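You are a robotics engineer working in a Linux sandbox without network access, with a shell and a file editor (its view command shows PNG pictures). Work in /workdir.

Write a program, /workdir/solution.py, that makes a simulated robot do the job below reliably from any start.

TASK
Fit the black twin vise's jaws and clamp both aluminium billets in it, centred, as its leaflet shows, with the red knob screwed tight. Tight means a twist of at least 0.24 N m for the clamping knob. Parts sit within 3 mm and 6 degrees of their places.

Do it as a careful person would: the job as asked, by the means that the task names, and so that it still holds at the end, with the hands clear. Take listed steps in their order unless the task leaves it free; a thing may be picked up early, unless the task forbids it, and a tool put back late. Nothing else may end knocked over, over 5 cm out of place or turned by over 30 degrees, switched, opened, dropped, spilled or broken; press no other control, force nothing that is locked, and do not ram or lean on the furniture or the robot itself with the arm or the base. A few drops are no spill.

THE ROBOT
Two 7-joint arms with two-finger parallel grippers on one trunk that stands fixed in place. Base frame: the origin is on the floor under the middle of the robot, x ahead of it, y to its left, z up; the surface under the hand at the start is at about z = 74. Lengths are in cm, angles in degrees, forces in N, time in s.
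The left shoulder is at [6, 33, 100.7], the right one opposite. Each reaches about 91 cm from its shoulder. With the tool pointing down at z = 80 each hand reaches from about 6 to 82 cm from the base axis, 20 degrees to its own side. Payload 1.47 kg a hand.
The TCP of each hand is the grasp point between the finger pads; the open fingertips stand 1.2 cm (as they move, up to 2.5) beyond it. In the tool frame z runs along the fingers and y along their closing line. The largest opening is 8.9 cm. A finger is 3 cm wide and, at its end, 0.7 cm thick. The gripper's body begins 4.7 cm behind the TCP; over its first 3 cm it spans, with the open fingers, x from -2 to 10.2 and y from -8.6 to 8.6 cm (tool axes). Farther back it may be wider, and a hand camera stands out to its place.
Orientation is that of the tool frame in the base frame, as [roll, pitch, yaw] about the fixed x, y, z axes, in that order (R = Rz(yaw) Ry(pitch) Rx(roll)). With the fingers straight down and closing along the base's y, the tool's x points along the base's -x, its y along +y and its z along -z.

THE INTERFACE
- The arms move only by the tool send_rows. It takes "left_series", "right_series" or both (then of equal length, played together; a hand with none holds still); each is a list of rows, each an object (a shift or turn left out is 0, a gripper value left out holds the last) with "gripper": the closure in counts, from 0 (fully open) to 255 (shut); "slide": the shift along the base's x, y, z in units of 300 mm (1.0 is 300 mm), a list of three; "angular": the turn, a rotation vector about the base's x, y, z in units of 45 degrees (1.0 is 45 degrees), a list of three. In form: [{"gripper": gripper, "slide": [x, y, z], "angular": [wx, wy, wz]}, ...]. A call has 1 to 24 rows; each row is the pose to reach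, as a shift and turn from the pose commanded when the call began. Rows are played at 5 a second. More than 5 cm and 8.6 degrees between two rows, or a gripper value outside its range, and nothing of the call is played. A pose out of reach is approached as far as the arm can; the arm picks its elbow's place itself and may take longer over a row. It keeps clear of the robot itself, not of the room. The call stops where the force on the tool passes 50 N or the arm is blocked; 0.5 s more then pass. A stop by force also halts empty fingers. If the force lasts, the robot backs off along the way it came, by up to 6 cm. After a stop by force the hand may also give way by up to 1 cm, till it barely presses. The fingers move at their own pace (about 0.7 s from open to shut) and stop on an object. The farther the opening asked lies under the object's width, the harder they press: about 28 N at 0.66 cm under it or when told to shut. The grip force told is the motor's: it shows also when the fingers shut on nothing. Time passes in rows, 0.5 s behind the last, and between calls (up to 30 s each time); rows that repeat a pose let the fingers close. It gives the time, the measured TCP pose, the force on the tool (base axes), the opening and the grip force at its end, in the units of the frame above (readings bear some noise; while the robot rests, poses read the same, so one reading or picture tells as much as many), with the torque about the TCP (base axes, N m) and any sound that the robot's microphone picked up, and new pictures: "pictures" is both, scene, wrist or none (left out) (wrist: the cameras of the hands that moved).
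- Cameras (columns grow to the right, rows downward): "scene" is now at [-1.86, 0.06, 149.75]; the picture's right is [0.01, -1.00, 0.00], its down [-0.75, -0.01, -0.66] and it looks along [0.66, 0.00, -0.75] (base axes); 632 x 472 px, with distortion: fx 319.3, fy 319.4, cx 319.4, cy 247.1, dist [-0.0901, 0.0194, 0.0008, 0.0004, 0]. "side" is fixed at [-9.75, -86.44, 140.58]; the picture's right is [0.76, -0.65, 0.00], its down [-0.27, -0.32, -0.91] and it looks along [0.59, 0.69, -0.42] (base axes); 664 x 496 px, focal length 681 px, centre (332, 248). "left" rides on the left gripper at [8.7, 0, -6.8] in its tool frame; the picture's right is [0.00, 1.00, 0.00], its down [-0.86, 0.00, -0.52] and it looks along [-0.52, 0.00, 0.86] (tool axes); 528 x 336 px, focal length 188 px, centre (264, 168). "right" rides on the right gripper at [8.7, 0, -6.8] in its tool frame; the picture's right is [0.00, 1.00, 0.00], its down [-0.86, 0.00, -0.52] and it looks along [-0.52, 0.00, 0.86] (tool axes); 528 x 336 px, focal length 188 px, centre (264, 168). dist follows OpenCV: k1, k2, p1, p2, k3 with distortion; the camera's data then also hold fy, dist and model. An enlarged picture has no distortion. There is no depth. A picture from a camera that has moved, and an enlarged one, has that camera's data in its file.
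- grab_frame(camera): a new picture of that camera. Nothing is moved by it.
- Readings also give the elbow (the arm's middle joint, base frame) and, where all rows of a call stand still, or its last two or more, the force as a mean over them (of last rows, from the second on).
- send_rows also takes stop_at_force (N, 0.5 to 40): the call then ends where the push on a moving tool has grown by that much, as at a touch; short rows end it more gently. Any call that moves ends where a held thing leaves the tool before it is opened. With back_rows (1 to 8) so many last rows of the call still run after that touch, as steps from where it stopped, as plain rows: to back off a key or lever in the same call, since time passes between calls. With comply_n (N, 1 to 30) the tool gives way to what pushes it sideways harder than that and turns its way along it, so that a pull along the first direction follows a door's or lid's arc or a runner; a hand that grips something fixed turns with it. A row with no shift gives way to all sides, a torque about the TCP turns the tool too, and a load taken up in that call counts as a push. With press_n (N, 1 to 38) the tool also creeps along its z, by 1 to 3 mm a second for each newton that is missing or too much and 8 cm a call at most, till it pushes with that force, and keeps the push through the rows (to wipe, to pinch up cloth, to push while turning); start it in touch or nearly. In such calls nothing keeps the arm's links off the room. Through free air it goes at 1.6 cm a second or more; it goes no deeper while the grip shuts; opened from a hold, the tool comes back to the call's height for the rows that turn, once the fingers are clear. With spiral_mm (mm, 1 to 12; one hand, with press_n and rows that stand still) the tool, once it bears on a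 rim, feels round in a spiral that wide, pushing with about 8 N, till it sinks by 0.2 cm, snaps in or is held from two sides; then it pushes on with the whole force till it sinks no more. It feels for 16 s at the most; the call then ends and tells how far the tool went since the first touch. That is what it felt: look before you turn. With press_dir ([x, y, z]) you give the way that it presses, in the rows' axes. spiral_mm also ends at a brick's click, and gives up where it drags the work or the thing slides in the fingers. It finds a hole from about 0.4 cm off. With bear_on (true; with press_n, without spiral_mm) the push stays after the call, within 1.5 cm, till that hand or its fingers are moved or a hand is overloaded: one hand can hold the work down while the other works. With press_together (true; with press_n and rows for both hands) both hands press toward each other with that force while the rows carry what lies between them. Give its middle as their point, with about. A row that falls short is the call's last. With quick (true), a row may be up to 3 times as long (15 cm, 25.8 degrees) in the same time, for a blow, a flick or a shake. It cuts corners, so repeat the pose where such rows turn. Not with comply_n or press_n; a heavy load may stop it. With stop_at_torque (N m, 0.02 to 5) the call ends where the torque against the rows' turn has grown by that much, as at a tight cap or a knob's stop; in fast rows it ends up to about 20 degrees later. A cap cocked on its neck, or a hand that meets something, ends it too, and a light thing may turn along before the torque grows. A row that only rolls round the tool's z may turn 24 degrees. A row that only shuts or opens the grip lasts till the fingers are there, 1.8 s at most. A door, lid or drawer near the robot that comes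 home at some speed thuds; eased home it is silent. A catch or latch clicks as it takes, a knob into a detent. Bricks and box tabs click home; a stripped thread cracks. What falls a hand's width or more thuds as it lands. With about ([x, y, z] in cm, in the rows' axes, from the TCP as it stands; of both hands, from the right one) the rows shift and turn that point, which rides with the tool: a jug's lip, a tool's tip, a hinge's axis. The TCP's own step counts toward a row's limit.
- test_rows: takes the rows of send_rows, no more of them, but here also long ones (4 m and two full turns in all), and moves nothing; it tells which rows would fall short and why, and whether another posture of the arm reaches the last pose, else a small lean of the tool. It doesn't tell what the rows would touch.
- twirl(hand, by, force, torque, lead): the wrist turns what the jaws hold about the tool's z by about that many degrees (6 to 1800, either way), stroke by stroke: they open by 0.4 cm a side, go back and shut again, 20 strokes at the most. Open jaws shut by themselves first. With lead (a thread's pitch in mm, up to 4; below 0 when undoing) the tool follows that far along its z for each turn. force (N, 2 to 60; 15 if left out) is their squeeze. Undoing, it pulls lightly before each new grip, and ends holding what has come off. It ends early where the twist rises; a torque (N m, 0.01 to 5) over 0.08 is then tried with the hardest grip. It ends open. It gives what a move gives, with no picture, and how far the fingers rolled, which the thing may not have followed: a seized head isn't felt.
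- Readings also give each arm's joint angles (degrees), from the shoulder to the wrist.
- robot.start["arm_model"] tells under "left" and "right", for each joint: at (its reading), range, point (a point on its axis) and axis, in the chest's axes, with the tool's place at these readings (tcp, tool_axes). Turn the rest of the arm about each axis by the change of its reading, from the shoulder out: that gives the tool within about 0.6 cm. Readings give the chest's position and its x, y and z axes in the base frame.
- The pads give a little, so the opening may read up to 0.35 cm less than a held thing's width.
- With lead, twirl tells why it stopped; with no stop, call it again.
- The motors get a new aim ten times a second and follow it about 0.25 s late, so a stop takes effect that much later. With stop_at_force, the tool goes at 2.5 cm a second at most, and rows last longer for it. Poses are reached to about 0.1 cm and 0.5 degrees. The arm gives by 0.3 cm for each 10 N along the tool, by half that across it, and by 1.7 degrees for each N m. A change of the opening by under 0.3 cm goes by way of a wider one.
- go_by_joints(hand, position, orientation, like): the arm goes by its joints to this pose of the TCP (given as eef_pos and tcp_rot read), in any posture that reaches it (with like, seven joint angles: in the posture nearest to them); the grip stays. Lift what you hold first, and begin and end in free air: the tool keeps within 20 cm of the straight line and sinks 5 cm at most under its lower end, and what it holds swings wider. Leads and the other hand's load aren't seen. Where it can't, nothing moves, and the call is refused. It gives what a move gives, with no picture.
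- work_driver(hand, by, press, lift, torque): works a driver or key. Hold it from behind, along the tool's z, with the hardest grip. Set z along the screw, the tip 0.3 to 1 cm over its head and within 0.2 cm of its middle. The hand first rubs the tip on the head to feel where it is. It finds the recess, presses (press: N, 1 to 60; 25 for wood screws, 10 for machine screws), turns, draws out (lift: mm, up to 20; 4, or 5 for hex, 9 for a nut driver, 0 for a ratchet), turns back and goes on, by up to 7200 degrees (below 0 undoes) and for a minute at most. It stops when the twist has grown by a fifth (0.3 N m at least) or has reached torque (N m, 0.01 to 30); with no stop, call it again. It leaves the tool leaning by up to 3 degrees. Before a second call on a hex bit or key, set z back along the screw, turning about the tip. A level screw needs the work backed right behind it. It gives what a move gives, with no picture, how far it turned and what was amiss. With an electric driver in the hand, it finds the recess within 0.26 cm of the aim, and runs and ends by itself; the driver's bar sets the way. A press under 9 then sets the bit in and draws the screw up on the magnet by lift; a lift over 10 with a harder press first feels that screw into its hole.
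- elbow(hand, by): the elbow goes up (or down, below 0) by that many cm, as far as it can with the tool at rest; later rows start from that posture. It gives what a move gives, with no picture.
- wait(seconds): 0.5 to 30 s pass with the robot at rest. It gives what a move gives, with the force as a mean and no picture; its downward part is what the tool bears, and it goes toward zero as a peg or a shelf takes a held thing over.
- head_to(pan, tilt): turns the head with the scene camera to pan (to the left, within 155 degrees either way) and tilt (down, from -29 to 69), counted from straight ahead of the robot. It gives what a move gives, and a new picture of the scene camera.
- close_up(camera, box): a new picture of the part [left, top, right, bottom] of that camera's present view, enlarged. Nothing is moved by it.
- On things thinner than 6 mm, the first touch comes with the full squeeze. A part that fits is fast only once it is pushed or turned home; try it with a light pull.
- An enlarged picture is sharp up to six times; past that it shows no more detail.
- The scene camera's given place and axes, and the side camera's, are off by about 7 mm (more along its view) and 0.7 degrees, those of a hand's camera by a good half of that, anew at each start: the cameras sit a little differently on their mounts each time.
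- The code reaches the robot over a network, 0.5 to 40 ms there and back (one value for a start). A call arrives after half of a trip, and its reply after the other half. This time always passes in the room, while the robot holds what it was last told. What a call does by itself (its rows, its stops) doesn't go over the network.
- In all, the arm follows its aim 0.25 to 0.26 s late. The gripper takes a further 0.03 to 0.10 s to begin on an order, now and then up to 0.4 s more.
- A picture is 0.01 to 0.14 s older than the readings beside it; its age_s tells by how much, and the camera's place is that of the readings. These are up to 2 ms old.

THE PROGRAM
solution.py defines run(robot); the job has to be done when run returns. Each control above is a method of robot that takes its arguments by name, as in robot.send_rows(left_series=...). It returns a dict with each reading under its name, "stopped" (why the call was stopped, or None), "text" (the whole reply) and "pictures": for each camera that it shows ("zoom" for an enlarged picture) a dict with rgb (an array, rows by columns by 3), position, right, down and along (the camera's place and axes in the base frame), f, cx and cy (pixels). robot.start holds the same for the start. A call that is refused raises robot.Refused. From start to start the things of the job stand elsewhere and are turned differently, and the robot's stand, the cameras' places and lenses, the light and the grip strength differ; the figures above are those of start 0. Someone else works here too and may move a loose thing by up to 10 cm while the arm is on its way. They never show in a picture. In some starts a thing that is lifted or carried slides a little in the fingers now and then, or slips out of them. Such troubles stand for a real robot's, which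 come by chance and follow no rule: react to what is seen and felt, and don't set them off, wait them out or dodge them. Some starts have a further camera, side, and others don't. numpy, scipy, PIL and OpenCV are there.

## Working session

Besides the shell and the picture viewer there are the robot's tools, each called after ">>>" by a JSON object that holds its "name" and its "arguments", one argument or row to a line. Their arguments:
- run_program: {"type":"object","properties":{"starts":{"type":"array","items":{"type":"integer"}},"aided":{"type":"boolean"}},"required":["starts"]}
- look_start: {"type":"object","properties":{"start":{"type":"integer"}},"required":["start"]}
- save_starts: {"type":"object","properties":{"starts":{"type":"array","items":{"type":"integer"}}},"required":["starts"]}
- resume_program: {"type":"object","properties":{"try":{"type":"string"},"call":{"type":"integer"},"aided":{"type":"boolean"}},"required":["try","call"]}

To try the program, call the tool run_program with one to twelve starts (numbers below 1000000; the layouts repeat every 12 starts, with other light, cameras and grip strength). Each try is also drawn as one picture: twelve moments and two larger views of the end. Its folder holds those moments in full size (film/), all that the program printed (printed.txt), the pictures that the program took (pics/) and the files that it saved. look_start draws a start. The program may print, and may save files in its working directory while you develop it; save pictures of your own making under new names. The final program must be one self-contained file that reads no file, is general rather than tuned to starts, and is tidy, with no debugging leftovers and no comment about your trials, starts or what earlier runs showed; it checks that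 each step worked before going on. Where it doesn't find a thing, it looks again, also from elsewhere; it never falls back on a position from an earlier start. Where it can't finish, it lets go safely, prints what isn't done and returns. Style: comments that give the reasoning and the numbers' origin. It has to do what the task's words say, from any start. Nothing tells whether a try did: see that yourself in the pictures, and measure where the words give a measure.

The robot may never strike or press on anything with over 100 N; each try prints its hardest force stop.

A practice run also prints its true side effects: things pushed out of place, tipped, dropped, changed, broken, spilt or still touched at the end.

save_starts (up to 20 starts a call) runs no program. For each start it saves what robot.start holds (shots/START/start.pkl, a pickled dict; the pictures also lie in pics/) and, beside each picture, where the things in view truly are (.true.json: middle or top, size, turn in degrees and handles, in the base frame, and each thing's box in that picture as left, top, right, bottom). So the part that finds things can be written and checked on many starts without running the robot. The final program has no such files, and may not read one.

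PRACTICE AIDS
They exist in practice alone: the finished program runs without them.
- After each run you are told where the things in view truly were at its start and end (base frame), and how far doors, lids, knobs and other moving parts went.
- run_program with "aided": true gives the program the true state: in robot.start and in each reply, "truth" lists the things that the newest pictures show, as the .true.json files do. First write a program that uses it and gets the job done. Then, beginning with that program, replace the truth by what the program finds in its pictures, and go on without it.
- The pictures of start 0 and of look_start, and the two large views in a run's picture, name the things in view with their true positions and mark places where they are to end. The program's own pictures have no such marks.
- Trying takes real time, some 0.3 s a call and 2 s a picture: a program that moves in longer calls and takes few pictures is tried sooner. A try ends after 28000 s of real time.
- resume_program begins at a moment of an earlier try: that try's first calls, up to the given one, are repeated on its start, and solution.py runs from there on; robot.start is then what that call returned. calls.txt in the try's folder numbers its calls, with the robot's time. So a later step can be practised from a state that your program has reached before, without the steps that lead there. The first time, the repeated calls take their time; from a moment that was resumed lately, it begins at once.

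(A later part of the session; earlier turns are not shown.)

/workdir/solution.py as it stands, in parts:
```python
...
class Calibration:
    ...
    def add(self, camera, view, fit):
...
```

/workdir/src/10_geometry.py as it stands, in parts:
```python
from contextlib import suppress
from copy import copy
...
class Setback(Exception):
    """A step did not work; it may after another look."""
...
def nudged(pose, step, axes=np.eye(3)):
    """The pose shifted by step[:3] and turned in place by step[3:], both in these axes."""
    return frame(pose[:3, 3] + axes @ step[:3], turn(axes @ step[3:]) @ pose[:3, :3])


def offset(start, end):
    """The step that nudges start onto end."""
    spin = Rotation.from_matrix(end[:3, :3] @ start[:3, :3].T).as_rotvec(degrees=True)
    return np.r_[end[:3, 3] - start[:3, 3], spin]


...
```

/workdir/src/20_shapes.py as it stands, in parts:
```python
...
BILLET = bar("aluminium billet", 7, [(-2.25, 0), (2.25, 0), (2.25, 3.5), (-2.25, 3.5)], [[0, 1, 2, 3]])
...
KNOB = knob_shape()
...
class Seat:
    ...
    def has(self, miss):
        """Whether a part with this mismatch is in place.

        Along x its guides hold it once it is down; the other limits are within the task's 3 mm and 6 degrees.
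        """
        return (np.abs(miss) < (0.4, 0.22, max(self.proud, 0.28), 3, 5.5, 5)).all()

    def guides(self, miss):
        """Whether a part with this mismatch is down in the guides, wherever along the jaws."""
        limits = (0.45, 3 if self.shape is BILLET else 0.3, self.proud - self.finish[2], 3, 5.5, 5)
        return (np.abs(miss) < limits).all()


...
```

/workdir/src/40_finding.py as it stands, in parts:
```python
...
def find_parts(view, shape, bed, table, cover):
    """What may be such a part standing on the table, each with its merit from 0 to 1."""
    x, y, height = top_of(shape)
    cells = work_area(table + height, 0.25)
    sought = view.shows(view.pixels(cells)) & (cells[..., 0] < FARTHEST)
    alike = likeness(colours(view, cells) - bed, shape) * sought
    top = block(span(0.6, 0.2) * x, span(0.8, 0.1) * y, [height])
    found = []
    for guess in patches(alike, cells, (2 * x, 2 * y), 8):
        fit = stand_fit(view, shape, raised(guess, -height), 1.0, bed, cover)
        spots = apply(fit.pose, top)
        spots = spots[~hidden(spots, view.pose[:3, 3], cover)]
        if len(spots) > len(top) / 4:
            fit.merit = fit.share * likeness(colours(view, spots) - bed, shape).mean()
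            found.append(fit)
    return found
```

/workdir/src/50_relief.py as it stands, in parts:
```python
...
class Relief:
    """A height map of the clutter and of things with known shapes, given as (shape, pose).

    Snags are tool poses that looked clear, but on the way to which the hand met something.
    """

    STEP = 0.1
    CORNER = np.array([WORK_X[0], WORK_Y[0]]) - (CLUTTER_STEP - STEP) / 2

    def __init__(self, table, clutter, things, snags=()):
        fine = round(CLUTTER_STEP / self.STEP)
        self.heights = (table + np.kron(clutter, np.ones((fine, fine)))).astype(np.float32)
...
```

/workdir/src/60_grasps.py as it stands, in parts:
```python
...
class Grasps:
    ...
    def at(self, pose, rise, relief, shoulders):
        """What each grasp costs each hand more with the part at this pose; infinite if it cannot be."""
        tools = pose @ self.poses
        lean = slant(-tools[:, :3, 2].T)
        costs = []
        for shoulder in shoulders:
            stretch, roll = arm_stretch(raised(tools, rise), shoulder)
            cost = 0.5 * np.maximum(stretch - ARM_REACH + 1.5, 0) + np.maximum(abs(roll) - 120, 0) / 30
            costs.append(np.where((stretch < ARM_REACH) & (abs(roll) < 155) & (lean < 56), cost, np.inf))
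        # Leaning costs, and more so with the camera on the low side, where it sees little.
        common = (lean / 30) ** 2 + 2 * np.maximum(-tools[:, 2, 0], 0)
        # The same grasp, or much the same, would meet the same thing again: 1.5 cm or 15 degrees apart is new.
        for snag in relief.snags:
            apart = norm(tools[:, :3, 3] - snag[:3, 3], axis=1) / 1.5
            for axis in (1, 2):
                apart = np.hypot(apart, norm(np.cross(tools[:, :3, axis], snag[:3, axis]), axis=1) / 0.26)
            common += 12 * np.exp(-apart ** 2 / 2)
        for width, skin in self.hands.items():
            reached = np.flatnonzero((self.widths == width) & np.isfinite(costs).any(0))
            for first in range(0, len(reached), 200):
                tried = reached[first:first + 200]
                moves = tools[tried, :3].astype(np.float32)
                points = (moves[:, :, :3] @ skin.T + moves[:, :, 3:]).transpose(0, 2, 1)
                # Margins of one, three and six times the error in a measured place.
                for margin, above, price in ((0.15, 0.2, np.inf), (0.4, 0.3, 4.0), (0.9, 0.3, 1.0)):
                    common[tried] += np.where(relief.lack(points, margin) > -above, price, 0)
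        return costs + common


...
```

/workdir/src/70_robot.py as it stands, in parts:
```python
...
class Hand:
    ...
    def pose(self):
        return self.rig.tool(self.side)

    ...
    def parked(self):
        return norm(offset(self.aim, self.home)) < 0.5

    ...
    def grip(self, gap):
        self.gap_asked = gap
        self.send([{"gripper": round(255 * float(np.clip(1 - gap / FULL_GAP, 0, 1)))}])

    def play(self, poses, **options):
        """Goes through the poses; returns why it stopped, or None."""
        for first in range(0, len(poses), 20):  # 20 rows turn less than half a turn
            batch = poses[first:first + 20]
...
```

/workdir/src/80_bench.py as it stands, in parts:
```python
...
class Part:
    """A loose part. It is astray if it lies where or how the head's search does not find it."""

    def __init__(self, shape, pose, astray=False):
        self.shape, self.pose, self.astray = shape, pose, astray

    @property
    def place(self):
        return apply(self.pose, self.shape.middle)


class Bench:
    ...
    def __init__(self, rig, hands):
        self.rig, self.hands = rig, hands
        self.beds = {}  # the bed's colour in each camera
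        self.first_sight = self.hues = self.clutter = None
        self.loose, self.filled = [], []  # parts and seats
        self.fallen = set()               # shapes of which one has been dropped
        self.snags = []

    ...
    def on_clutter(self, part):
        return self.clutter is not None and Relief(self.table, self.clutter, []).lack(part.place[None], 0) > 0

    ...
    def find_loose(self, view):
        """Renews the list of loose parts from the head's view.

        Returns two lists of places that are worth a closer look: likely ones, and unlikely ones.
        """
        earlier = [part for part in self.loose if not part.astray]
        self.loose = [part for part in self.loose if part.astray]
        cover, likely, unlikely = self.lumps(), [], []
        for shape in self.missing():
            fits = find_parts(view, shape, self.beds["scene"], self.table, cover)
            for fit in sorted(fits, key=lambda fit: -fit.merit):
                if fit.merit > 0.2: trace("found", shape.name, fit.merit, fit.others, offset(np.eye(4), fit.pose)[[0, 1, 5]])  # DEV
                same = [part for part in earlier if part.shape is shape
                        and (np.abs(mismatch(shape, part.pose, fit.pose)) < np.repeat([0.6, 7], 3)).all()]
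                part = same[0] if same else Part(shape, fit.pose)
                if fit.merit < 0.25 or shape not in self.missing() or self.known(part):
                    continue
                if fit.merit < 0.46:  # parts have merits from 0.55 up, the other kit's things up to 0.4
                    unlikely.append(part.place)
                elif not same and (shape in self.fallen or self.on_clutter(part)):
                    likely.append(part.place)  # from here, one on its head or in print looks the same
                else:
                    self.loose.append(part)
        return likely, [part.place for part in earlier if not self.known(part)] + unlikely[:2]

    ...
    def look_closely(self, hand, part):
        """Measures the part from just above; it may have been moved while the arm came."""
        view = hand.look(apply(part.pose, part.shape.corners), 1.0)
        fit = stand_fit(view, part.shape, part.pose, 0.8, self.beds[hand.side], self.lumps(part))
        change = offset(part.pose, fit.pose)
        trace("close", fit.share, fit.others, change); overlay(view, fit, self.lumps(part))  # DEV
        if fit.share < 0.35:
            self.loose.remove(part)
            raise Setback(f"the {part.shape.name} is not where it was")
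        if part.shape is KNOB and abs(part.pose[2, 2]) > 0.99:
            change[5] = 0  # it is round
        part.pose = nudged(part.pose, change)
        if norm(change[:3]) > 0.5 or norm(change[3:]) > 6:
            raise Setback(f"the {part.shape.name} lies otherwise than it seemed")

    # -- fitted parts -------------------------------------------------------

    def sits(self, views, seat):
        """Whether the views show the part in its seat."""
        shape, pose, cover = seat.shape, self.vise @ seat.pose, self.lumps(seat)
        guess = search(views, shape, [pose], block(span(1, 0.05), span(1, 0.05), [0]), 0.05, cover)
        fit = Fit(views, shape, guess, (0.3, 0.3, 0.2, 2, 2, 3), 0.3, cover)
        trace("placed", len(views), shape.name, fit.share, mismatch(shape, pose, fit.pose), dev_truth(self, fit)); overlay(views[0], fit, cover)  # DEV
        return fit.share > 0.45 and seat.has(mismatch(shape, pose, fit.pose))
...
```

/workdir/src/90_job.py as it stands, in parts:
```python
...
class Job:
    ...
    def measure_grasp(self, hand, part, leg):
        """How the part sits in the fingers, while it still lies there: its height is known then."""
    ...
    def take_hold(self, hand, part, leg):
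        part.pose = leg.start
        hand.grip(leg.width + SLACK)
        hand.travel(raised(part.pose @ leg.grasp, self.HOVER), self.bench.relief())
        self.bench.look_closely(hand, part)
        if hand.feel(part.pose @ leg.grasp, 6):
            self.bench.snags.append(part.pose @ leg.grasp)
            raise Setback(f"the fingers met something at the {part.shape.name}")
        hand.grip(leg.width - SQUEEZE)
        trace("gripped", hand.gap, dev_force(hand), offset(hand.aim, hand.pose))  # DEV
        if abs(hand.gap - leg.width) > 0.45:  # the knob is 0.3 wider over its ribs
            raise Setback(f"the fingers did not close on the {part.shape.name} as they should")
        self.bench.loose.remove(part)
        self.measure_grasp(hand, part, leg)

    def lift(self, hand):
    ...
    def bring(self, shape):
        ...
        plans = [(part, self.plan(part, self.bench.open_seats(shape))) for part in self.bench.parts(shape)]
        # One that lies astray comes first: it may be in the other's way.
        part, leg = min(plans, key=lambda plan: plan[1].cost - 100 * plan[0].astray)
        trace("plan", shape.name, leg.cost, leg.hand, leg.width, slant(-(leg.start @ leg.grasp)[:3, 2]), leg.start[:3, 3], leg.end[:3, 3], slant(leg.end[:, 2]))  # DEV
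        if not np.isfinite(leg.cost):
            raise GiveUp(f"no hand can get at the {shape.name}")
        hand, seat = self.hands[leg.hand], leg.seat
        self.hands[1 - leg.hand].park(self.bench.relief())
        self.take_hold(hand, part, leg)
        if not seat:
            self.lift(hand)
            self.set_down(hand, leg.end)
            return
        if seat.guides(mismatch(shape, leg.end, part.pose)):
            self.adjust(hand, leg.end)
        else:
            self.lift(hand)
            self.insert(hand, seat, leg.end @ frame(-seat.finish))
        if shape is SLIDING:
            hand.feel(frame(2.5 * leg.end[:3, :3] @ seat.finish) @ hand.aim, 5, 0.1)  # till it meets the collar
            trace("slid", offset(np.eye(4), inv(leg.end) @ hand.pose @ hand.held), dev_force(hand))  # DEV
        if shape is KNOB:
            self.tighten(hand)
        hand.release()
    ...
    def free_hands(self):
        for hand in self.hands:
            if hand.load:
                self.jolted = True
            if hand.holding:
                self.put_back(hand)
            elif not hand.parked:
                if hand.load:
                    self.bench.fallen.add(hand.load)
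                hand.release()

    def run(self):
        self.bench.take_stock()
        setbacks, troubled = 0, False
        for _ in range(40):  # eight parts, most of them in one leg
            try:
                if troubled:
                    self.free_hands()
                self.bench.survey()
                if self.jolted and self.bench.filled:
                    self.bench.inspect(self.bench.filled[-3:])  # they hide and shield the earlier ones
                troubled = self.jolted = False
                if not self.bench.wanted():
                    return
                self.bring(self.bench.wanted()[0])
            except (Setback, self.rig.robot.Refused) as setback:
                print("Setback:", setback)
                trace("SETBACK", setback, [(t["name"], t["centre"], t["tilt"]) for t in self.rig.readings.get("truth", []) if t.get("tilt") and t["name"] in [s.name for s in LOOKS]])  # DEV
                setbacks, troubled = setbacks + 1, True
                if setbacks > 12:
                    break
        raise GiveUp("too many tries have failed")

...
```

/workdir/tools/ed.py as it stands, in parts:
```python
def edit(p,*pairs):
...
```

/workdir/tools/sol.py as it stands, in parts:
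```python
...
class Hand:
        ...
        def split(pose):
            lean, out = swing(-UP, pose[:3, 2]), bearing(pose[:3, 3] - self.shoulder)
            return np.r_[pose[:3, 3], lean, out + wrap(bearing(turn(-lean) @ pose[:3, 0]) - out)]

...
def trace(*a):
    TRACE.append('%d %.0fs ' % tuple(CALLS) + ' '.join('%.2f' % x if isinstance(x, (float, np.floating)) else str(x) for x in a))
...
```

```bash
cd /workdir; python3 - <<'E'
import re,glob,numpy as np
np.set_printoptions(suppress=True,precision=2,linewidth=200)
A=[]
for f in sorted(glob.glob('runs/01[68]_*/trace.txt')):
    a=np.array([[float(x) for x in re.findall(r'-?\d+\.?\d*',l.split('[')[-1])] for l in open(f) if ' gripped ' in l]); A.append(a)
    print(f[5:17],np.linalg.norm(a[:,:3],axis=1),np.linalg.norm(a[:,3:],axis=1).max().round(2))
B=np.concatenate([a[:2] for a in A]); print(B.mean(0),B.std(0)); B=np.concatenate([a[4:] for a in A]); print(B.mean(0),B.std(0))
E
grep -v "found\|sighting" runs/018_start370/trace.txt | sed -n '2,34p' | cut -c1-170
```

```text
016_start240 [0.06 0.1  0.04 0.1  0.05 0.37 0.09 0.14] 0.46
016_start241 [0.04 0.1  0.08 0.05 0.16 0.05 0.1  0.05 0.02] 0.47
016_start242 [0.08 0.07 0.05 0.08 0.08 0.12 0.05 0.13 0.03 0.09 0.05] 0.43
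016_start243 [0.03 0.05 0.04 0.03 0.12 0.12 0.04 0.1  0.18] 0.36
016_start244 [0.1  0.08 0.16 0.07 0.11 0.19 0.09 0.03] 0.52
016_start245 [0.18 0.12 0.07 0.1  0.07 0.09 0.19 0.12] 0.44
016_start246 [0.1  0.02 0.08 0.16 0.09 0.05 0.05 0.06 0.02] 0.34
016_start247 [0.06 0.08 0.04 0.08] 0.37
016_start248 [0.05 0.06 0.05 0.07 0.05 0.04 0.05 0.03 0.09 0.05] 0.43
016_start249 [0.1  0.05 0.27 0.19 0.21 0.03 0.09 0.1  0.11 0.11] 0.5
016_start250 [0.08 0.12 0.05 0.1  0.28 0.04 0.06 0.13 0.05] 0.42
016_start251 [0.06 0.08 0.11 0.07 0.16 0.17 0.04 0.09 0.11 0.09 0.12] 0.4
018_start247 [0.04 0.11 0.12 0.08 0.12 0.07 0.14 0.03] 0.44
018_start360 [0.1  0.03 0.08 0.09 0.07 0.05 0.19 0.11 0.13] 0.64
018_start361 [0.13 0.13 0.08 0.16 0.07 0.04 0.11 0.08 0.07 0.07 0.22 0.06] 0.6
018_start362 [0.06 0.11 0.07 0.06 0.03 0.07 0.09 0.17] 0.52
018_start363 [0.04 0.01 0.08 0.02 0.05 0.09 0.09 0.08 0.14] 0.41
018_start364 [0.04 0.03 0.03 0.06 0.02 0.05 0.06 0.05] 0.45
018_start365 [0.1  0.11 0.15 0.12 0.22 0.11 0.32 0.05 0.09 0.25] 0.54
018_start366 [0.1  0.14 0.13 0.11 0.1  0.08 0.09 0.14 0.11] 0.43
018_start368 [0.05 0.09 0.1  0.09 0.04 0.09 0.1  0.17 0.09 0.02] 0.39
018_start369 [0.09 0.07 0.1  0.03 0.16 0.1  0.13 0.06 0.09] 0.35
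018_start370 [0.05 0.01 0.08 0.06 0.37 0.49 0.04 0.06] 0.75
018_start371 [0.08 0.13 0.1  0.07 0.08 0.05 0.07 0.09 0.07 0.18 0.31] 0.37
[-0.    0.01  0.01 -0.02 -0.01  0.02] [0.05 0.05 0.05 0.15 0.16 0.16]
[ 0.   -0.01  0.03  0.02 -0.01 -0.  ] [0.08 0.06 0.07 0.15 0.15 0.18]
93 92s plan fixed jaw 1.92 0 7.00 0.03 [59.75 12.23 74.07] [67.88  6.02 80.07] 0.00
97 105s close 0.73 [53, 33] [ 0.22  0.    0.    0.05 -0.01  0.41]
99 109s gripped 7.00 [ 0.3 -0.1  0.6] [-0.    0.05 -0.02 -0.08 -0.01 -0.32]
101 109s grasp 0.59 [-0.  0. -0.] 
106 117s held 0.58 [-0.   -0.02 -0.44] 7.00 
108 120s down 0 True [-0.02  0.07  0.03  0.09 -0.19 -0.09] [ 4.3 -0.9 -2. ]
112 123s placed 1 fixed jaw 0.73 [ 0.04  0.09 -0.12 -0.41  1.88 -0.19] 
123 129s plan fixed jaw 2.11 1 7.00 0.01 [ 55.75 -14.26  74.06] [ 68.08 -11.98  80.07] 0.00
127 138s close 0.67 [58, 42] [-0.11  0.17 -0.02 -0.08 -0.02  1.09]
129 142s gripped 7.02 [0.6 0.  0.4] [0.01 0.01 0.   0.19 0.28 0.24]
131 142s grasp 0.62 [-0.08  0.   -0.  ] 
136 150s held 0.59 [-0.01  0.   -0.45] 7.02 
138 153s down 0 True [ 0.04  0.07  1.28 -0.02  0.02  0.35] [-1.2 -0.2 -2.8]
139 156s STOP send_rows stopped in row 3 (right hand): it sank and bears again, or is held from two sides; the commanded pose is now the measured one
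139 156s spiral [ 0.03  0.08 -0.03  0.08 -0.08 -0.25] [-1.1  0.5 -1.6]
143 158s placed 1 fixed jaw 0.62 [ 0.01  0.11 -0.08  0.03  1.41  1.36] 
154 164s plan sliding jaw 4.12 1 7.00 0.03 [ 63.22 -29.11  74.07] [68.   -4.98 80.07] 0.00
158 172s close 0.67 [34, 26] [-0.42  0.16 -0.01  0.09  0.05  0.32]
160 176s gripped 7.00 [-0.3  1.6  0.8] [ 0.02 -0.03  0.07 -0.03 -0.1   0.11]
162 176s grasp 0.54 [-0.07  0.    0.  ] 
167 183s held 0.78 [-0.01  0.05  0.37] 7.00 
169 186s down 0 True [-0.06  0.01  0.18  0.06 -0.09 -0.13] [ 0.8  0.3 -2.9]
170 203s spiral [ 0.11 -0.06 -0.08 -0.14 -0.09 -0.53] [ 6.3  1.6 -0.8]
171 205s slid [ 0.27 -0.05 -0.1  -0.34 -0.39 -0.43] [ 5.3 -1.3  2.6]
175 208s placed 1 sliding jaw 0.77 [ 0.07  0.   -0.03 -0.2   2.97  0.15] 
186 213s plan sliding jaw 4.75 0 7.00 0.05 [60.18 22.03 74.06] [67.96 -0.98 80.07] 0.00
191 221s close 0.66 [50, 24] [0.3  0.07 0.   0.08 0.03 0.46]
193 226s gripped 7.04 [-1.7 -0.3  0.8] [ 0.06 -0.02 -0.01 -0.17 -0.19  0.11]
195 226s grasp 0.67 [-0.06  0.   -0.  ] 
201 234s held 0.69 [ 0.01 -0.03 -1.33] 7.04 
203 237s down 0 True [-0.06 -0.11  0.01  0.12 -0.05 -0.03] [-0.4  0.1 -1.2]
204 238s slid [-0.05 -0.1   0.02  0.12 -0.15  0.07] [-1.8  0.8 -1.3]
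208 240s placed 1 sliding jaw 0.76 [ 0.06 -0.08  0.04  0.18 -1.23  0.24] 
```

```bash
cd /workdir/tools && python3 - <<'E'
from ed import edit
edit('70_robot.py',
('''0, 1)))}])
''','''0, 1)))}])
        # After stops the aim is only an estimate. The arm rests now, within 0.1 cm of the true command.
        if norm((self.pose - self.aim)[:3, 3]) > 0.15:
            self.aim = self.pose
'''),
('return norm(offset(self.aim, self.home)) < 0.5','return norm(offset(self.aim, self.home)) < 1.5'))
edit('40_finding.py',('(2 * x, 2 * y), 8)','(2 * x, 2 * y), 10)'))
edit('20_shapes.py',
('''        Along x its guides hold''','''    def guides(''','''        Once it is down, its guides hold it, and the limits allow for the picture's error. Only a billet is
        free along the jaws; there the limit is well within the task's 3 mm.
        """
        limits = (0.4, 0.22 if self.shape is BILLET else 0.4, max(self.proud, 0.28), 3, 5.5, 5)
        return (np.abs(miss) < limits).all()

'''),
('3 if self.shape is BILLET else 0.3, self.proud','3 if self.shape is BILLET else 0.4, self.proud'))
edit('80_bench.py',
('''        self.fallen = set() ''','''
    @property
    def vise''','''        self.mishaps = Counter()          # for each shape; a failed grasp counts 1, a drop 2
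        self.snags = []
'''),
('np.repeat([0.6, 7], 3)','np.repeat([0.8, 7], 3)'),
('''                if fit.merit < 0.46:''','''                else:
                    self.loose.append(part)''','''                if fit.merit < 0.48:  # parts have merits from 0.55 up, the other kit's things up to 0.42
                    unlikely.append(part.place)
                elif not same and (self.mishaps[shape] > 1 or self.on_clutter(part)):
                    likely.append(part.place)  # from here, one on its head or in print looks much the same
'''),
('''        if fit.share < 0.35:
            self.loose.remove(part)''','''    # -- fitted parts''','''        if part.shape is KNOB and abs(part.pose[2, 2]) > 0.99:
            change[5] = 0  # it is round
        if fit.share < 0.38 or norm(change[:3]) > 0.8 or norm(change[3:]) > 6:  # a part shows half its edges
            raise Setback(f"the {part.shape.name} is not where it was seen")
        part.pose = nudged(part.pose, change)

    def distrust(self, part, tool):
        """After a grasp at this tool pose has failed: the part is sought afresh, and gripped otherwise."""
        self.loose.remove(part)
        self.snags.append(tool)
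        self.mishaps[part.shape] += 1

'''))
edit('50_relief.py',('Snags are tool poses that looked clear, but on the way to which the hand met something.','Snags are tool poses that looked clear, but at which a grasp has failed.'))
edit('60_grasps.py',('# The same grasp, or much the same, would meet the same thing again: 1.5 cm or 15 degrees apart is new.','# Within 1.5 cm and 15 degrees of a failed grasp, the same is likely to happen again.'))
edit('90_job.py',
('''            self.bench.snags.append(part.pose @ leg.grasp)
''',''),
('''        self.bench.loose.remove(part)
        self.measure_grasp(hand, part, leg)
''',''),
('''        self.take_hold(hand, part, leg)
''','''        try:
            self.take_hold(hand, part, leg)
        except Setback:
            self.bench.distrust(part, part.pose @ leg.grasp)
            raise
        self.bench.loose.remove(part)
        self.measure_grasp(hand, part, leg)
'''),
('self.bench.fallen.add(hand.load)','self.bench.mishaps[hand.load] += 2'),
('setbacks > 12','setbacks > 16'))
edit('10_geometry.py',('from contextlib','from collections import Counter\nfrom contextlib'))
s=open('/workdir/build.py').read().replace('from contextlib','from collections'); open('/workdir/build.py','w').write(s)
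E
python3 ../build.py final && cd .. && awk 'length>110{print FILENAME": "FNR": "length}' solution.py; python3 -m pyflakes solution.py 2>&1 | head; python3 build.py
```

```text
1665 lines
solution.py: 222: 111
solution.py: 224: 117
solution.py: 503: 111
solution.py: 684: 111
solution.py: 704: 111
solution.py: 771: 113
solution.py: 853: 123
solution.py: 930: 111
solution.py: 972: 111
solution.py: 1263: 112
solution.py: 1351: 114
solution.py: 1600: 112
python3.13: No module named pyflakes
1755 lines
```

>>> {"name": "run_program", "arguments": {
  "starts": [370,480,481,482,483,484,485,486,487,488,489,491]
}}

```text
start 370: the program ran to its end; ended at 793 s after 497 calls; force stops 0; side effects: none; picture: runs/019_start370/film.png
truly, at the start (base frame, cm): fixed jaw middle [59.9, 12.5, 75.1], turned -77.0 degrees; sliding jaw middle [60.5, 22.2, 75.1], turned -63.0 degrees; aluminium billet middle [79.0, 15.7, 75.7], turned -5.0 degrees; fixed jaw middle [55.7, -14.4, 75.1], turned 111.0 degrees; sliding jaw middle [62.9, -29.0, 75.1], turned 124.0 degrees; aluminium billet middle [72.5, -19.4, 75.7], turned -33.0 degrees; brass wedge middle [74.0, 24.9, 75.6], turned -108.0 degrees; clamping knob middle [74.6, -29.9, 75.8], turned -80.0 degrees
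truly, at the end (base frame, cm): fixed jaw middle [68.0, 5.7, 81.1], turned 89.0 degrees; sliding jaw middle [68.0, -0.9, 81.1], turned 90.0 degrees; aluminium billet middle [68.0, 2.2, 83.1], turned -90.0 degrees; fixed jaw middle [68.0, -11.7, 81.1], turned -90.0 degrees; sliding jaw middle [68.0, -5.1, 81.1], turned -89.0 degrees; aluminium billet middle [68.1, -8.1, 83.1], turned 91.0 degrees; brass wedge middle [68.0, -3.0, 81.8], turned -90.0 degrees; clamping knob middle [68.0, -3.0, 85.2], turned -37.0 degrees; collet chuck middle [67.5, 69.5, 80.9], turned -50.0 degrees; gold collet middle [64.9, 37.0, 76.0], turned -90.0 degrees
Setback: the left arm stopped: stopped in row 19 (left hand): the held thing left the tool; the commanded pose is now the measured one
Setback: the sliding jaw is not where it was seen
Setback: the left arm stopped: stopped in row 17 (left hand): the held thing left the tool; the commanded pose is now the measured one
Done: both billets are clamped and the knob is tight.

start 480: the program ran to its end; ended at 546 s after 362 calls; force stops 0; side effects: none; picture: runs/019_start480/film.png
truly, at the start (base frame, cm): fixed jaw middle [57.7, 11.4, 75.1], turned -85.0 degrees; sliding jaw middle [67.8, 24.0, 75.1], turned -93.0 degrees; aluminium billet middle [75.0, 15.9, 75.7], turned 1.0 degrees; fixed jaw middle [56.5, -9.0, 75.1], turned 105.0 degrees; sliding jaw middle [56.0, -19.3, 75.1], turned 125.0 degrees; aluminium billet middle [67.0, -20.0, 75.7], turned -29.0 degrees; brass wedge middle [66.6, 15.8, 75.6], turned -74.0 degrees; clamping knob middle [62.7, -30.6, 75.8], turned -90.0 degrees
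truly, at the end (base frame, cm): fixed jaw middle [68.0, 5.7, 81.1], turned 90.0 degrees; sliding jaw middle [68.0, -0.8, 81.1], turned 90.0 degrees; aluminium billet middle [68.0, 2.2, 83.1], turned -90.0 degrees; fixed jaw middle [68.0, -11.7, 81.1], turned -89.0 degrees; sliding jaw middle [68.0, -5.1, 81.1], turned -90.0 degrees; aluminium billet middle [68.2, -8.2, 83.1], turned 90.0 degrees; brass wedge middle [67.9, -3.0, 81.8], turned -90.0 degrees; clamping knob middle [68.0, -3.0, 85.2], turned -88.0 degrees; collet chuck middle [67.5, 69.5, 80.9], turned -50.0 degrees; gold collet middle [64.9, 37.0, 76.0], turned -90.0 degrees
Setback: the fixed jaw is not where it was seen
Done: both billets are clamped and the knob is tight.

start 481: the program ran to its end; ended at 570 s after 395 calls; force stops 0; side effects: none; picture: runs/019_start481/film.png
truly, at the start (base frame, cm): fixed jaw middle [55.8, 5.5, 75.1], turned -106.0 degrees; sliding jaw middle [55.8, 15.3, 75.1], turned -102.0 degrees; aluminium billet middle [75.3, 16.5, 75.7], turned 30.0 degrees; fixed jaw middle [62.5, -20.5, 75.1], turned 89.0 degrees; sliding jaw middle [74.4, -23.3, 75.1], turned 88.0 degrees; aluminium billet middle [80.0, -11.2, 75.7], turned 5.0 degrees; brass wedge middle [66.4, 14.2, 75.6], turned -112.0 degrees; clamping knob middle [81.2, -29.6, 75.8], turned -76.0 degrees
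truly, at the end (base frame, cm): fixed jaw middle [68.0, 5.7, 81.1], turned 90.0 degrees; sliding jaw middle [68.0, -0.9, 81.1], turned 90.0 degrees; aluminium billet middle [68.0, 2.2, 83.1], turned -90.0 degrees; fixed jaw middle [68.0, -11.7, 81.1], turned -90.0 degrees; sliding jaw middle [68.0, -5.1, 81.1], turned -91.0 degrees; aluminium billet middle [68.0, -8.1, 83.1], turned 89.0 degrees; brass wedge middle [67.9, -3.0, 81.8], turned -91.0 degrees; clamping knob middle [68.0, -3.0, 85.2], turned -162.0 degrees; collet chuck middle [67.5, 69.5, 80.9], turned -50.0 degrees; gold collet middle [64.9, 37.0, 76.0], turned -90.0 degrees; twist drill middle [64.9, 31.0, 79.2], turned -90.0 degrees
Setback: the fingers did not close on the clamping knob as they should
Done: both billets are clamped and the knob is tight.

start 482: the program ran to its end; ended at 567 s after 376 calls; force stops 0; side effects: none; picture: runs/019_start482/film.png
truly, at the start (base frame, cm): fixed jaw middle [60.6, 11.2, 75.1], turned -68.0 degrees; sliding jaw middle [59.9, 22.2, 75.1], turned -97.0 degrees; aluminium billet middle [70.4, 13.5, 75.7], turned -9.0 degrees; fixed jaw middle [58.6, -20.7, 75.1], turned 102.0 degrees; sliding jaw middle [72.8, -21.5, 75.1], turned 90.0 degrees; aluminium billet middle [76.0, -14.9, 75.7], turned -2.0 degrees; brass wedge middle [78.9, 26.1, 75.6], turned -78.0 degrees; clamping knob middle [70.2, -30.7, 75.8], turned -122.0 degrees; twist drill middle [64.9, 31.0, 79.2], turned -90.0 degrees; gold collet middle [64.9, 37.0, 76.0], turned -90.0 degrees; ruby stylus middle [71.1, 31.0, 78.6], turned -90.0 degrees; collet nut middle [71.1, 36.8, 77.1], turned -90.0 degrees
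truly, at the end (base frame, cm): fixed jaw middle [68.0, 5.7, 81.1], turned 90.0 degrees; sliding jaw middle [68.0, -0.9, 81.1], turned 90.0 degrees; aluminium billet middle [68.1, 2.1, 83.1], turned 90.0 degrees; fixed jaw middle [68.0, -11.7, 81.1], turned -90.0 degrees; sliding jaw middle [68.0, -5.1, 81.1], turned -90.0 degrees; aluminium billet middle [68.1, -8.2, 83.1], turned 90.0 degrees; brass wedge middle [68.1, -3.0, 81.8], turned -90.0 degrees; clamping knob middle [68.0, -3.0, 85.2], turned 177.0 degrees; collet chuck middle [67.5, 69.5, 80.9], turned -50.0 degrees; gold collet middle [64.9, 37.0, 76.0], turned -90.0 degrees
Setback: the brass wedge is not where it was seen
Done: both billets are clamped and the knob is tight.

start 483: the program ran to its end; ended at 574 s after 385 calls; force stops 0; side effects: none; picture: runs/019_start483/film.png
truly, at the start (base frame, cm): fixed jaw middle [57.7, 2.7, 75.1], turned -116.0 degrees; sliding jaw middle [53.1, 15.4, 75.1], turned -72.0 degrees; aluminium billet middle [78.7, 13.8, 75.7], turned -27.0 degrees; fixed jaw middle [61.9, -21.9, 75.1], turned 97.0 degrees; sliding jaw middle [57.3, -30.2, 75.1], turned 99.0 degrees; aluminium billet middle [75.5, -21.1, 75.7], turned -22.0 degrees; brass wedge middle [68.4, 12.2, 75.6], turned -99.0 degrees; clamping knob middle [76.8, -30.4, 75.8], turned -109.0 degrees
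truly, at the end (base frame, cm): fixed jaw middle [68.0, 5.7, 81.1], turned 90.0 degrees; sliding jaw middle [68.0, -0.9, 81.1], turned 90.0 degrees; aluminium billet middle [68.1, 2.2, 83.1], turned -90.0 degrees; fixed jaw middle [68.0, -11.7, 81.1], turned -90.0 degrees; sliding jaw middle [68.0, -5.2, 81.1], turned -90.0 degrees; aluminium billet middle [68.1, -8.2, 83.1], turned 90.0 degrees; brass wedge middle [68.0, -3.0, 81.8], turned -90.0 degrees; clamping knob middle [68.0, -3.0, 85.2], turned -132.0 degrees; collet chuck middle [67.5, 69.5, 80.9], turned -50.0 degrees; gold collet middle [64.9, 37.0, 76.0], turned -90.0 degrees
Done: both billets are clamped and the knob is tight.

start 484: the program ran to its end; ended at 545 s after 375 calls; force stops 0; side effects: none; picture: runs/019_start484/film.png
truly, at the start (base frame, cm): fixed jaw middle [56.7, 11.5, 75.1], turned -87.0 degrees; sliding jaw middle [70.0, 22.7, 75.1], turned -59.0 degrees; aluminium billet middle [75.2, 14.2, 75.7], turned 19.0 degrees; fixed jaw middle [57.3, -16.3, 75.1], turned 64.0 degrees; sliding jaw middle [69.3, -21.7, 75.1], turned 116.0 degrees; aluminium billet middle [78.8, -20.9, 75.7], turned 34.0 degrees; brass wedge middle [66.1, 11.6, 75.6], turned -83.0 degrees; clamping knob middle [71.6, -30.4, 75.8], turned -93.0 degrees; twist drill middle [64.9, 31.0, 79.2], turned -90.0 degrees
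truly, at the end (base frame, cm): fixed jaw middle [68.0, 5.7, 81.1], turned 90.0 degrees; sliding jaw middle [68.0, -0.9, 81.1], turned 90.0 degrees; aluminium billet middle [68.0, 2.1, 83.1], turned -90.0 degrees; fixed jaw middle [68.0, -11.7, 81.1], turned -90.0 degrees; sliding jaw middle [68.0, -5.2, 81.1], turned -90.0 degrees; aluminium billet middle [68.0, -8.2, 83.1], turned 90.0 degrees; brass wedge middle [68.0, -3.0, 81.8], turned -90.0 degrees; clamping knob middle [68.0, -3.0, 85.2], turned -94.0 degrees; collet chuck middle [67.5, 69.5, 80.9], turned -50.0 degrees; gold collet middle [64.9, 37.0, 76.0], turned -90.0 degrees; twist drill middle [64.9, 31.0, 79.2], turned -90.0 degrees
Done: both billets are clamped and the knob is tight.

start 485: the program ran to its end; ended at 433 s after 389 calls; force stops 0; side effects: none; picture: runs/019_start485/film.png
truly, at the start (base frame, cm): fixed jaw middle [64.2, 14.6, 75.1], turned -85.0 degrees; sliding jaw middle [53.0, 9.9, 75.1], turned -80.0 degrees; aluminium billet middle [74.0, 13.6, 75.7], turned 25.0 degrees; fixed jaw middle [62.8, -16.5, 75.1], turned 54.0 degrees; sliding jaw middle [54.6, -29.0, 75.1], turned 116.0 degrees; aluminium billet middle [79.2, -17.9, 75.7], turned 4.0 degrees; brass wedge middle [74.6, 25.0, 75.6], turned -88.0 degrees; clamping knob middle [72.7, -28.5, 75.8], turned -66.0 degrees; twist drill middle [64.9, 31.0, 79.2], turned -90.0 degrees
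truly, at the end (base frame, cm): fixed jaw middle [68.0, 5.7, 81.1], turned 90.0 degrees; sliding jaw middle [68.0, -0.9, 81.1], turned 90.0 degrees; aluminium billet middle [68.1, 2.1, 83.1], turned -90.0 degrees; fixed jaw middle [68.0, -11.7, 81.1], turned -90.0 degrees; sliding jaw middle [68.0, -5.2, 81.1], turned -90.0 degrees; aluminium billet middle [68.1, -8.2, 83.1], turned 90.0 degrees; brass wedge middle [68.0, -3.0, 81.8], turned 90.0 degrees; clamping knob middle [83.7, -4.6, 75.8], turned -170.0 degrees; collet chuck middle [67.5, 69.5, 80.9], turned -50.0 degrees; gold collet middle [64.9, 37.0, 76.0], turned -90.0 degrees
Setback: the knob has not come tight
Not done: no hand can get at the clamping knob. Still to fit: clamping knob

start 486: the program ran to its end; ended at 583 s after 403 calls; force stops 0; side effects: none; picture: runs/019_start486/film.png
truly, at the start (base frame, cm): fixed jaw middle [55.0, 8.3, 75.1], turned -87.0 degrees; sliding jaw middle [54.1, 21.2, 75.1], turned -61.0 degrees; aluminium billet middle [73.5, 12.5, 75.7], turned 24.0 degrees; fixed jaw middle [55.0, -13.2, 75.1], turned 128.0 degrees; sliding jaw middle [72.9, -20.9, 75.1], turned 59.0 degrees; aluminium billet middle [82.4, -13.9, 75.7], turned -5.0 degrees; brass wedge middle [75.5, 24.8, 75.6], turned -78.0 degrees; clamping knob middle [63.1, -23.7, 75.8], turned -82.0 degrees
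truly, at the end (base frame, cm): fixed jaw middle [68.0, 5.7, 81.1], turned 90.0 degrees; sliding jaw middle [68.0, -0.9, 81.1], turned 90.0 degrees; aluminium billet middle [68.1, 2.1, 83.1], turned -90.0 degrees; fixed jaw middle [68.0, -11.7, 81.1], turned -90.0 degrees; sliding jaw middle [68.0, -5.2, 81.1], turned -90.0 degrees; aluminium billet middle [68.1, -8.2, 83.1], turned 90.0 degrees; brass wedge middle [68.0, -3.0, 81.8], turned -90.0 degrees; clamping knob middle [68.0, -3.0, 85.2], turned -102.0 degrees; collet chuck middle [67.5, 69.5, 80.9], turned -50.0 degrees; gold collet middle [64.9, 37.0, 76.0], turned -90.0 degrees
Setback: the fingers did not close on the brass wedge as they should
Done: both billets are clamped and the knob is tight.

start 487: the program ran to its end; ended at 533 s after 351 calls; force stops 0; side effects: none; picture: runs/019_start487/film.png
truly, at the start (base frame, cm): fixed jaw middle [59.5, 12.1, 75.1], turned -76.0 degrees; sliding jaw middle [64.7, 20.8, 75.1], turned -73.0 degrees; aluminium billet middle [74.1, 13.2, 75.7], turned -7.0 degrees; fixed jaw middle [52.2, -16.2, 75.1], turned 76.0 degrees; sliding jaw middle [77.3, -20.4, 75.1], turned 108.0 degrees; aluminium billet middle [79.6, -10.7, 75.7], turned 29.0 degrees; brass wedge middle [75.8, 23.1, 75.6], turned -92.0 degrees; clamping knob middle [67.1, -23.5, 75.8], turned -81.0 degrees; collet chuck middle [67.5, 69.5, 80.9], turned -50.0 degrees
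truly, at the end (base frame, cm): fixed jaw middle [68.0, 5.7, 81.1], turned 90.0 degrees; sliding jaw middle [68.0, -0.9, 81.1], turned 90.0 degrees; aluminium billet middle [68.0, 2.2, 83.1], turned -90.0 degrees; fixed jaw middle [68.0, -11.7, 81.1], turned -90.0 degrees; sliding jaw middle [68.0, -5.1, 81.1], turned -90.0 degrees; aluminium billet middle [68.0, -8.2, 83.1], turned 90.0 degrees; brass wedge middle [68.0, -3.0, 81.8], turned -90.0 degrees; clamping knob middle [68.0, -3.0, 85.2], turned 97.0 degrees; collet chuck middle [67.5, 69.5, 80.9], turned -50.0 degrees; gold collet middle [64.9, 37.0, 76.0], turned -90.0 degrees
Done: both billets are clamped and the knob is tight.

start 488: the program ran to its end; ended at 708 s after 535 calls; force stops 0; side effects: none; picture: runs/019_start488/film.png
truly, at the start (base frame, cm): fixed jaw middle [61.8, 12.8, 75.1], turned -67.0 degrees; sliding jaw middle [67.5, 24.3, 75.1], turned -130.0 degrees; aluminium billet middle [75.3, 14.2, 75.7], turned -28.0 degrees; fixed jaw middle [67.4, -21.5, 75.1], turned 97.0 degrees; sliding jaw middle [58.3, -15.1, 75.1], turned 87.0 degrees; aluminium billet middle [77.6, -21.6, 75.7], turned 23.0 degrees; brass wedge middle [76.8, 21.8, 75.6], turned -86.0 degrees; clamping knob middle [86.6, -24.6, 75.8], turned -98.0 degrees
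truly, at the end (base frame, cm): fixed jaw middle [68.0, 5.7, 81.1], turned 90.0 degrees; sliding jaw middle [68.0, -0.9, 81.1], turned 90.0 degrees; aluminium billet middle [67.9, 2.2, 83.1], turned -90.0 degrees; fixed jaw middle [68.0, -11.7, 81.1], turned -91.0 degrees; sliding jaw middle [68.0, -5.1, 81.1], turned -90.0 degrees; aluminium billet middle [68.0, -8.1, 83.1], turned 90.0 degrees; brass wedge middle [67.9, -3.0, 81.8], turned -90.0 degrees; clamping knob middle [68.0, -3.0, 85.2], turned 161.0 degrees; collet chuck middle [67.5, 69.5, 80.9], turned -50.0 degrees; gold collet middle [64.9, 37.0, 76.0], turned -90.0 degrees
Setback: the aluminium billet does not go in
Done: both billets are clamped and the knob is tight.

start 489: the program ran to its end; ended at 588 s after 370 calls; force stops 0; side effects: none; picture: runs/019_start489/film.png
truly, at the start (base frame, cm): fixed jaw middle [57.9, 5.1, 75.1], turned -112.0 degrees; sliding jaw middle [60.3, 19.0, 75.1], turned -94.0 degrees; aluminium billet middle [77.5, 15.0, 75.7], turned 21.0 degrees; fixed jaw middle [58.1, -14.7, 75.1], turned 121.0 degrees; sliding jaw middle [64.7, -26.6, 75.1], turned 111.0 degrees; aluminium billet middle [77.8, -22.1, 75.7], turned -1.0 degrees; brass wedge middle [64.4, 12.2, 75.6], turned -106.0 degrees; clamping knob middle [76.3, -30.6, 75.8], turned -126.0 degrees
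truly, at the end (base frame, cm): fixed jaw middle [68.0, -11.7, 81.1], turned -90.0 degrees; sliding jaw middle [68.0, -0.9, 81.1], turned 90.0 degrees; aluminium billet middle [68.0, 2.1, 83.1], turned -90.0 degrees; fixed jaw middle [68.0, 5.7, 81.1], turned 90.0 degrees; sliding jaw middle [68.0, -5.2, 81.1], turned -90.0 degrees; aluminium billet middle [68.1, -8.2, 83.1], turned 90.0 degrees; brass wedge middle [68.0, -3.0, 81.8], turned -90.0 degrees; clamping knob middle [68.0, -3.0, 85.2], turned -112.0 degrees; collet chuck middle [67.5, 69.5, 80.9], turned -50.0 degrees; gold collet middle [64.9, 37.0, 76.0], turned -90.0 degrees; twist drill middle [64.9, 31.0, 79.2], turned -90.0 degrees
Setback: the fingers met something at the sliding jaw
Done: both billets are clamped and the knob is tight.

start 491: the program ran to its end; ended at 577 s after 460 calls; force stops 0; side effects: none; picture: runs/019_start491/film.png
truly, at the start (base frame, cm): fixed jaw middle [54.4, 8.8, 75.1], turned -59.0 degrees; sliding jaw middle [71.5, 24.6, 75.1], turned -81.0 degrees; aluminium billet middle [74.7, 11.3, 75.7], turned 26.0 degrees; fixed jaw middle [58.2, -19.4, 75.1], turned 81.0 degrees; sliding jaw middle [60.9, -27.8, 75.1], turned 80.0 degrees; aluminium billet middle [75.7, -18.3, 75.7], turned -31.0 degrees; brass wedge middle [63.5, 11.9, 75.6], turned -78.0 degrees; clamping knob middle [86.9, -28.6, 75.8], turned -128.0 degrees
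truly, at the end (base frame, cm): fixed jaw middle [68.0, 5.7, 81.1], turned 90.0 degrees; sliding jaw middle [68.0, -0.9, 81.1], turned 90.0 degrees; aluminium billet middle [68.1, 2.1, 83.1], turned -90.0 degrees; fixed jaw middle [68.0, -11.7, 81.1], turned -90.0 degrees; sliding jaw middle [68.0, -5.2, 81.1], turned -90.0 degrees; aluminium billet middle [68.0, -8.2, 83.1], turned -90.0 degrees; brass wedge middle [68.1, -3.0, 81.8], turned -90.0 degrees; clamping knob middle [68.0, -3.0, 85.2], turned 140.0 degrees; collet chuck middle [67.5, 69.5, 80.9], turned -50.0 degrees; gold collet middle [64.9, 37.0, 76.0], turned -90.0 degrees
Done: both billets are clamped and the knob is tight.
```

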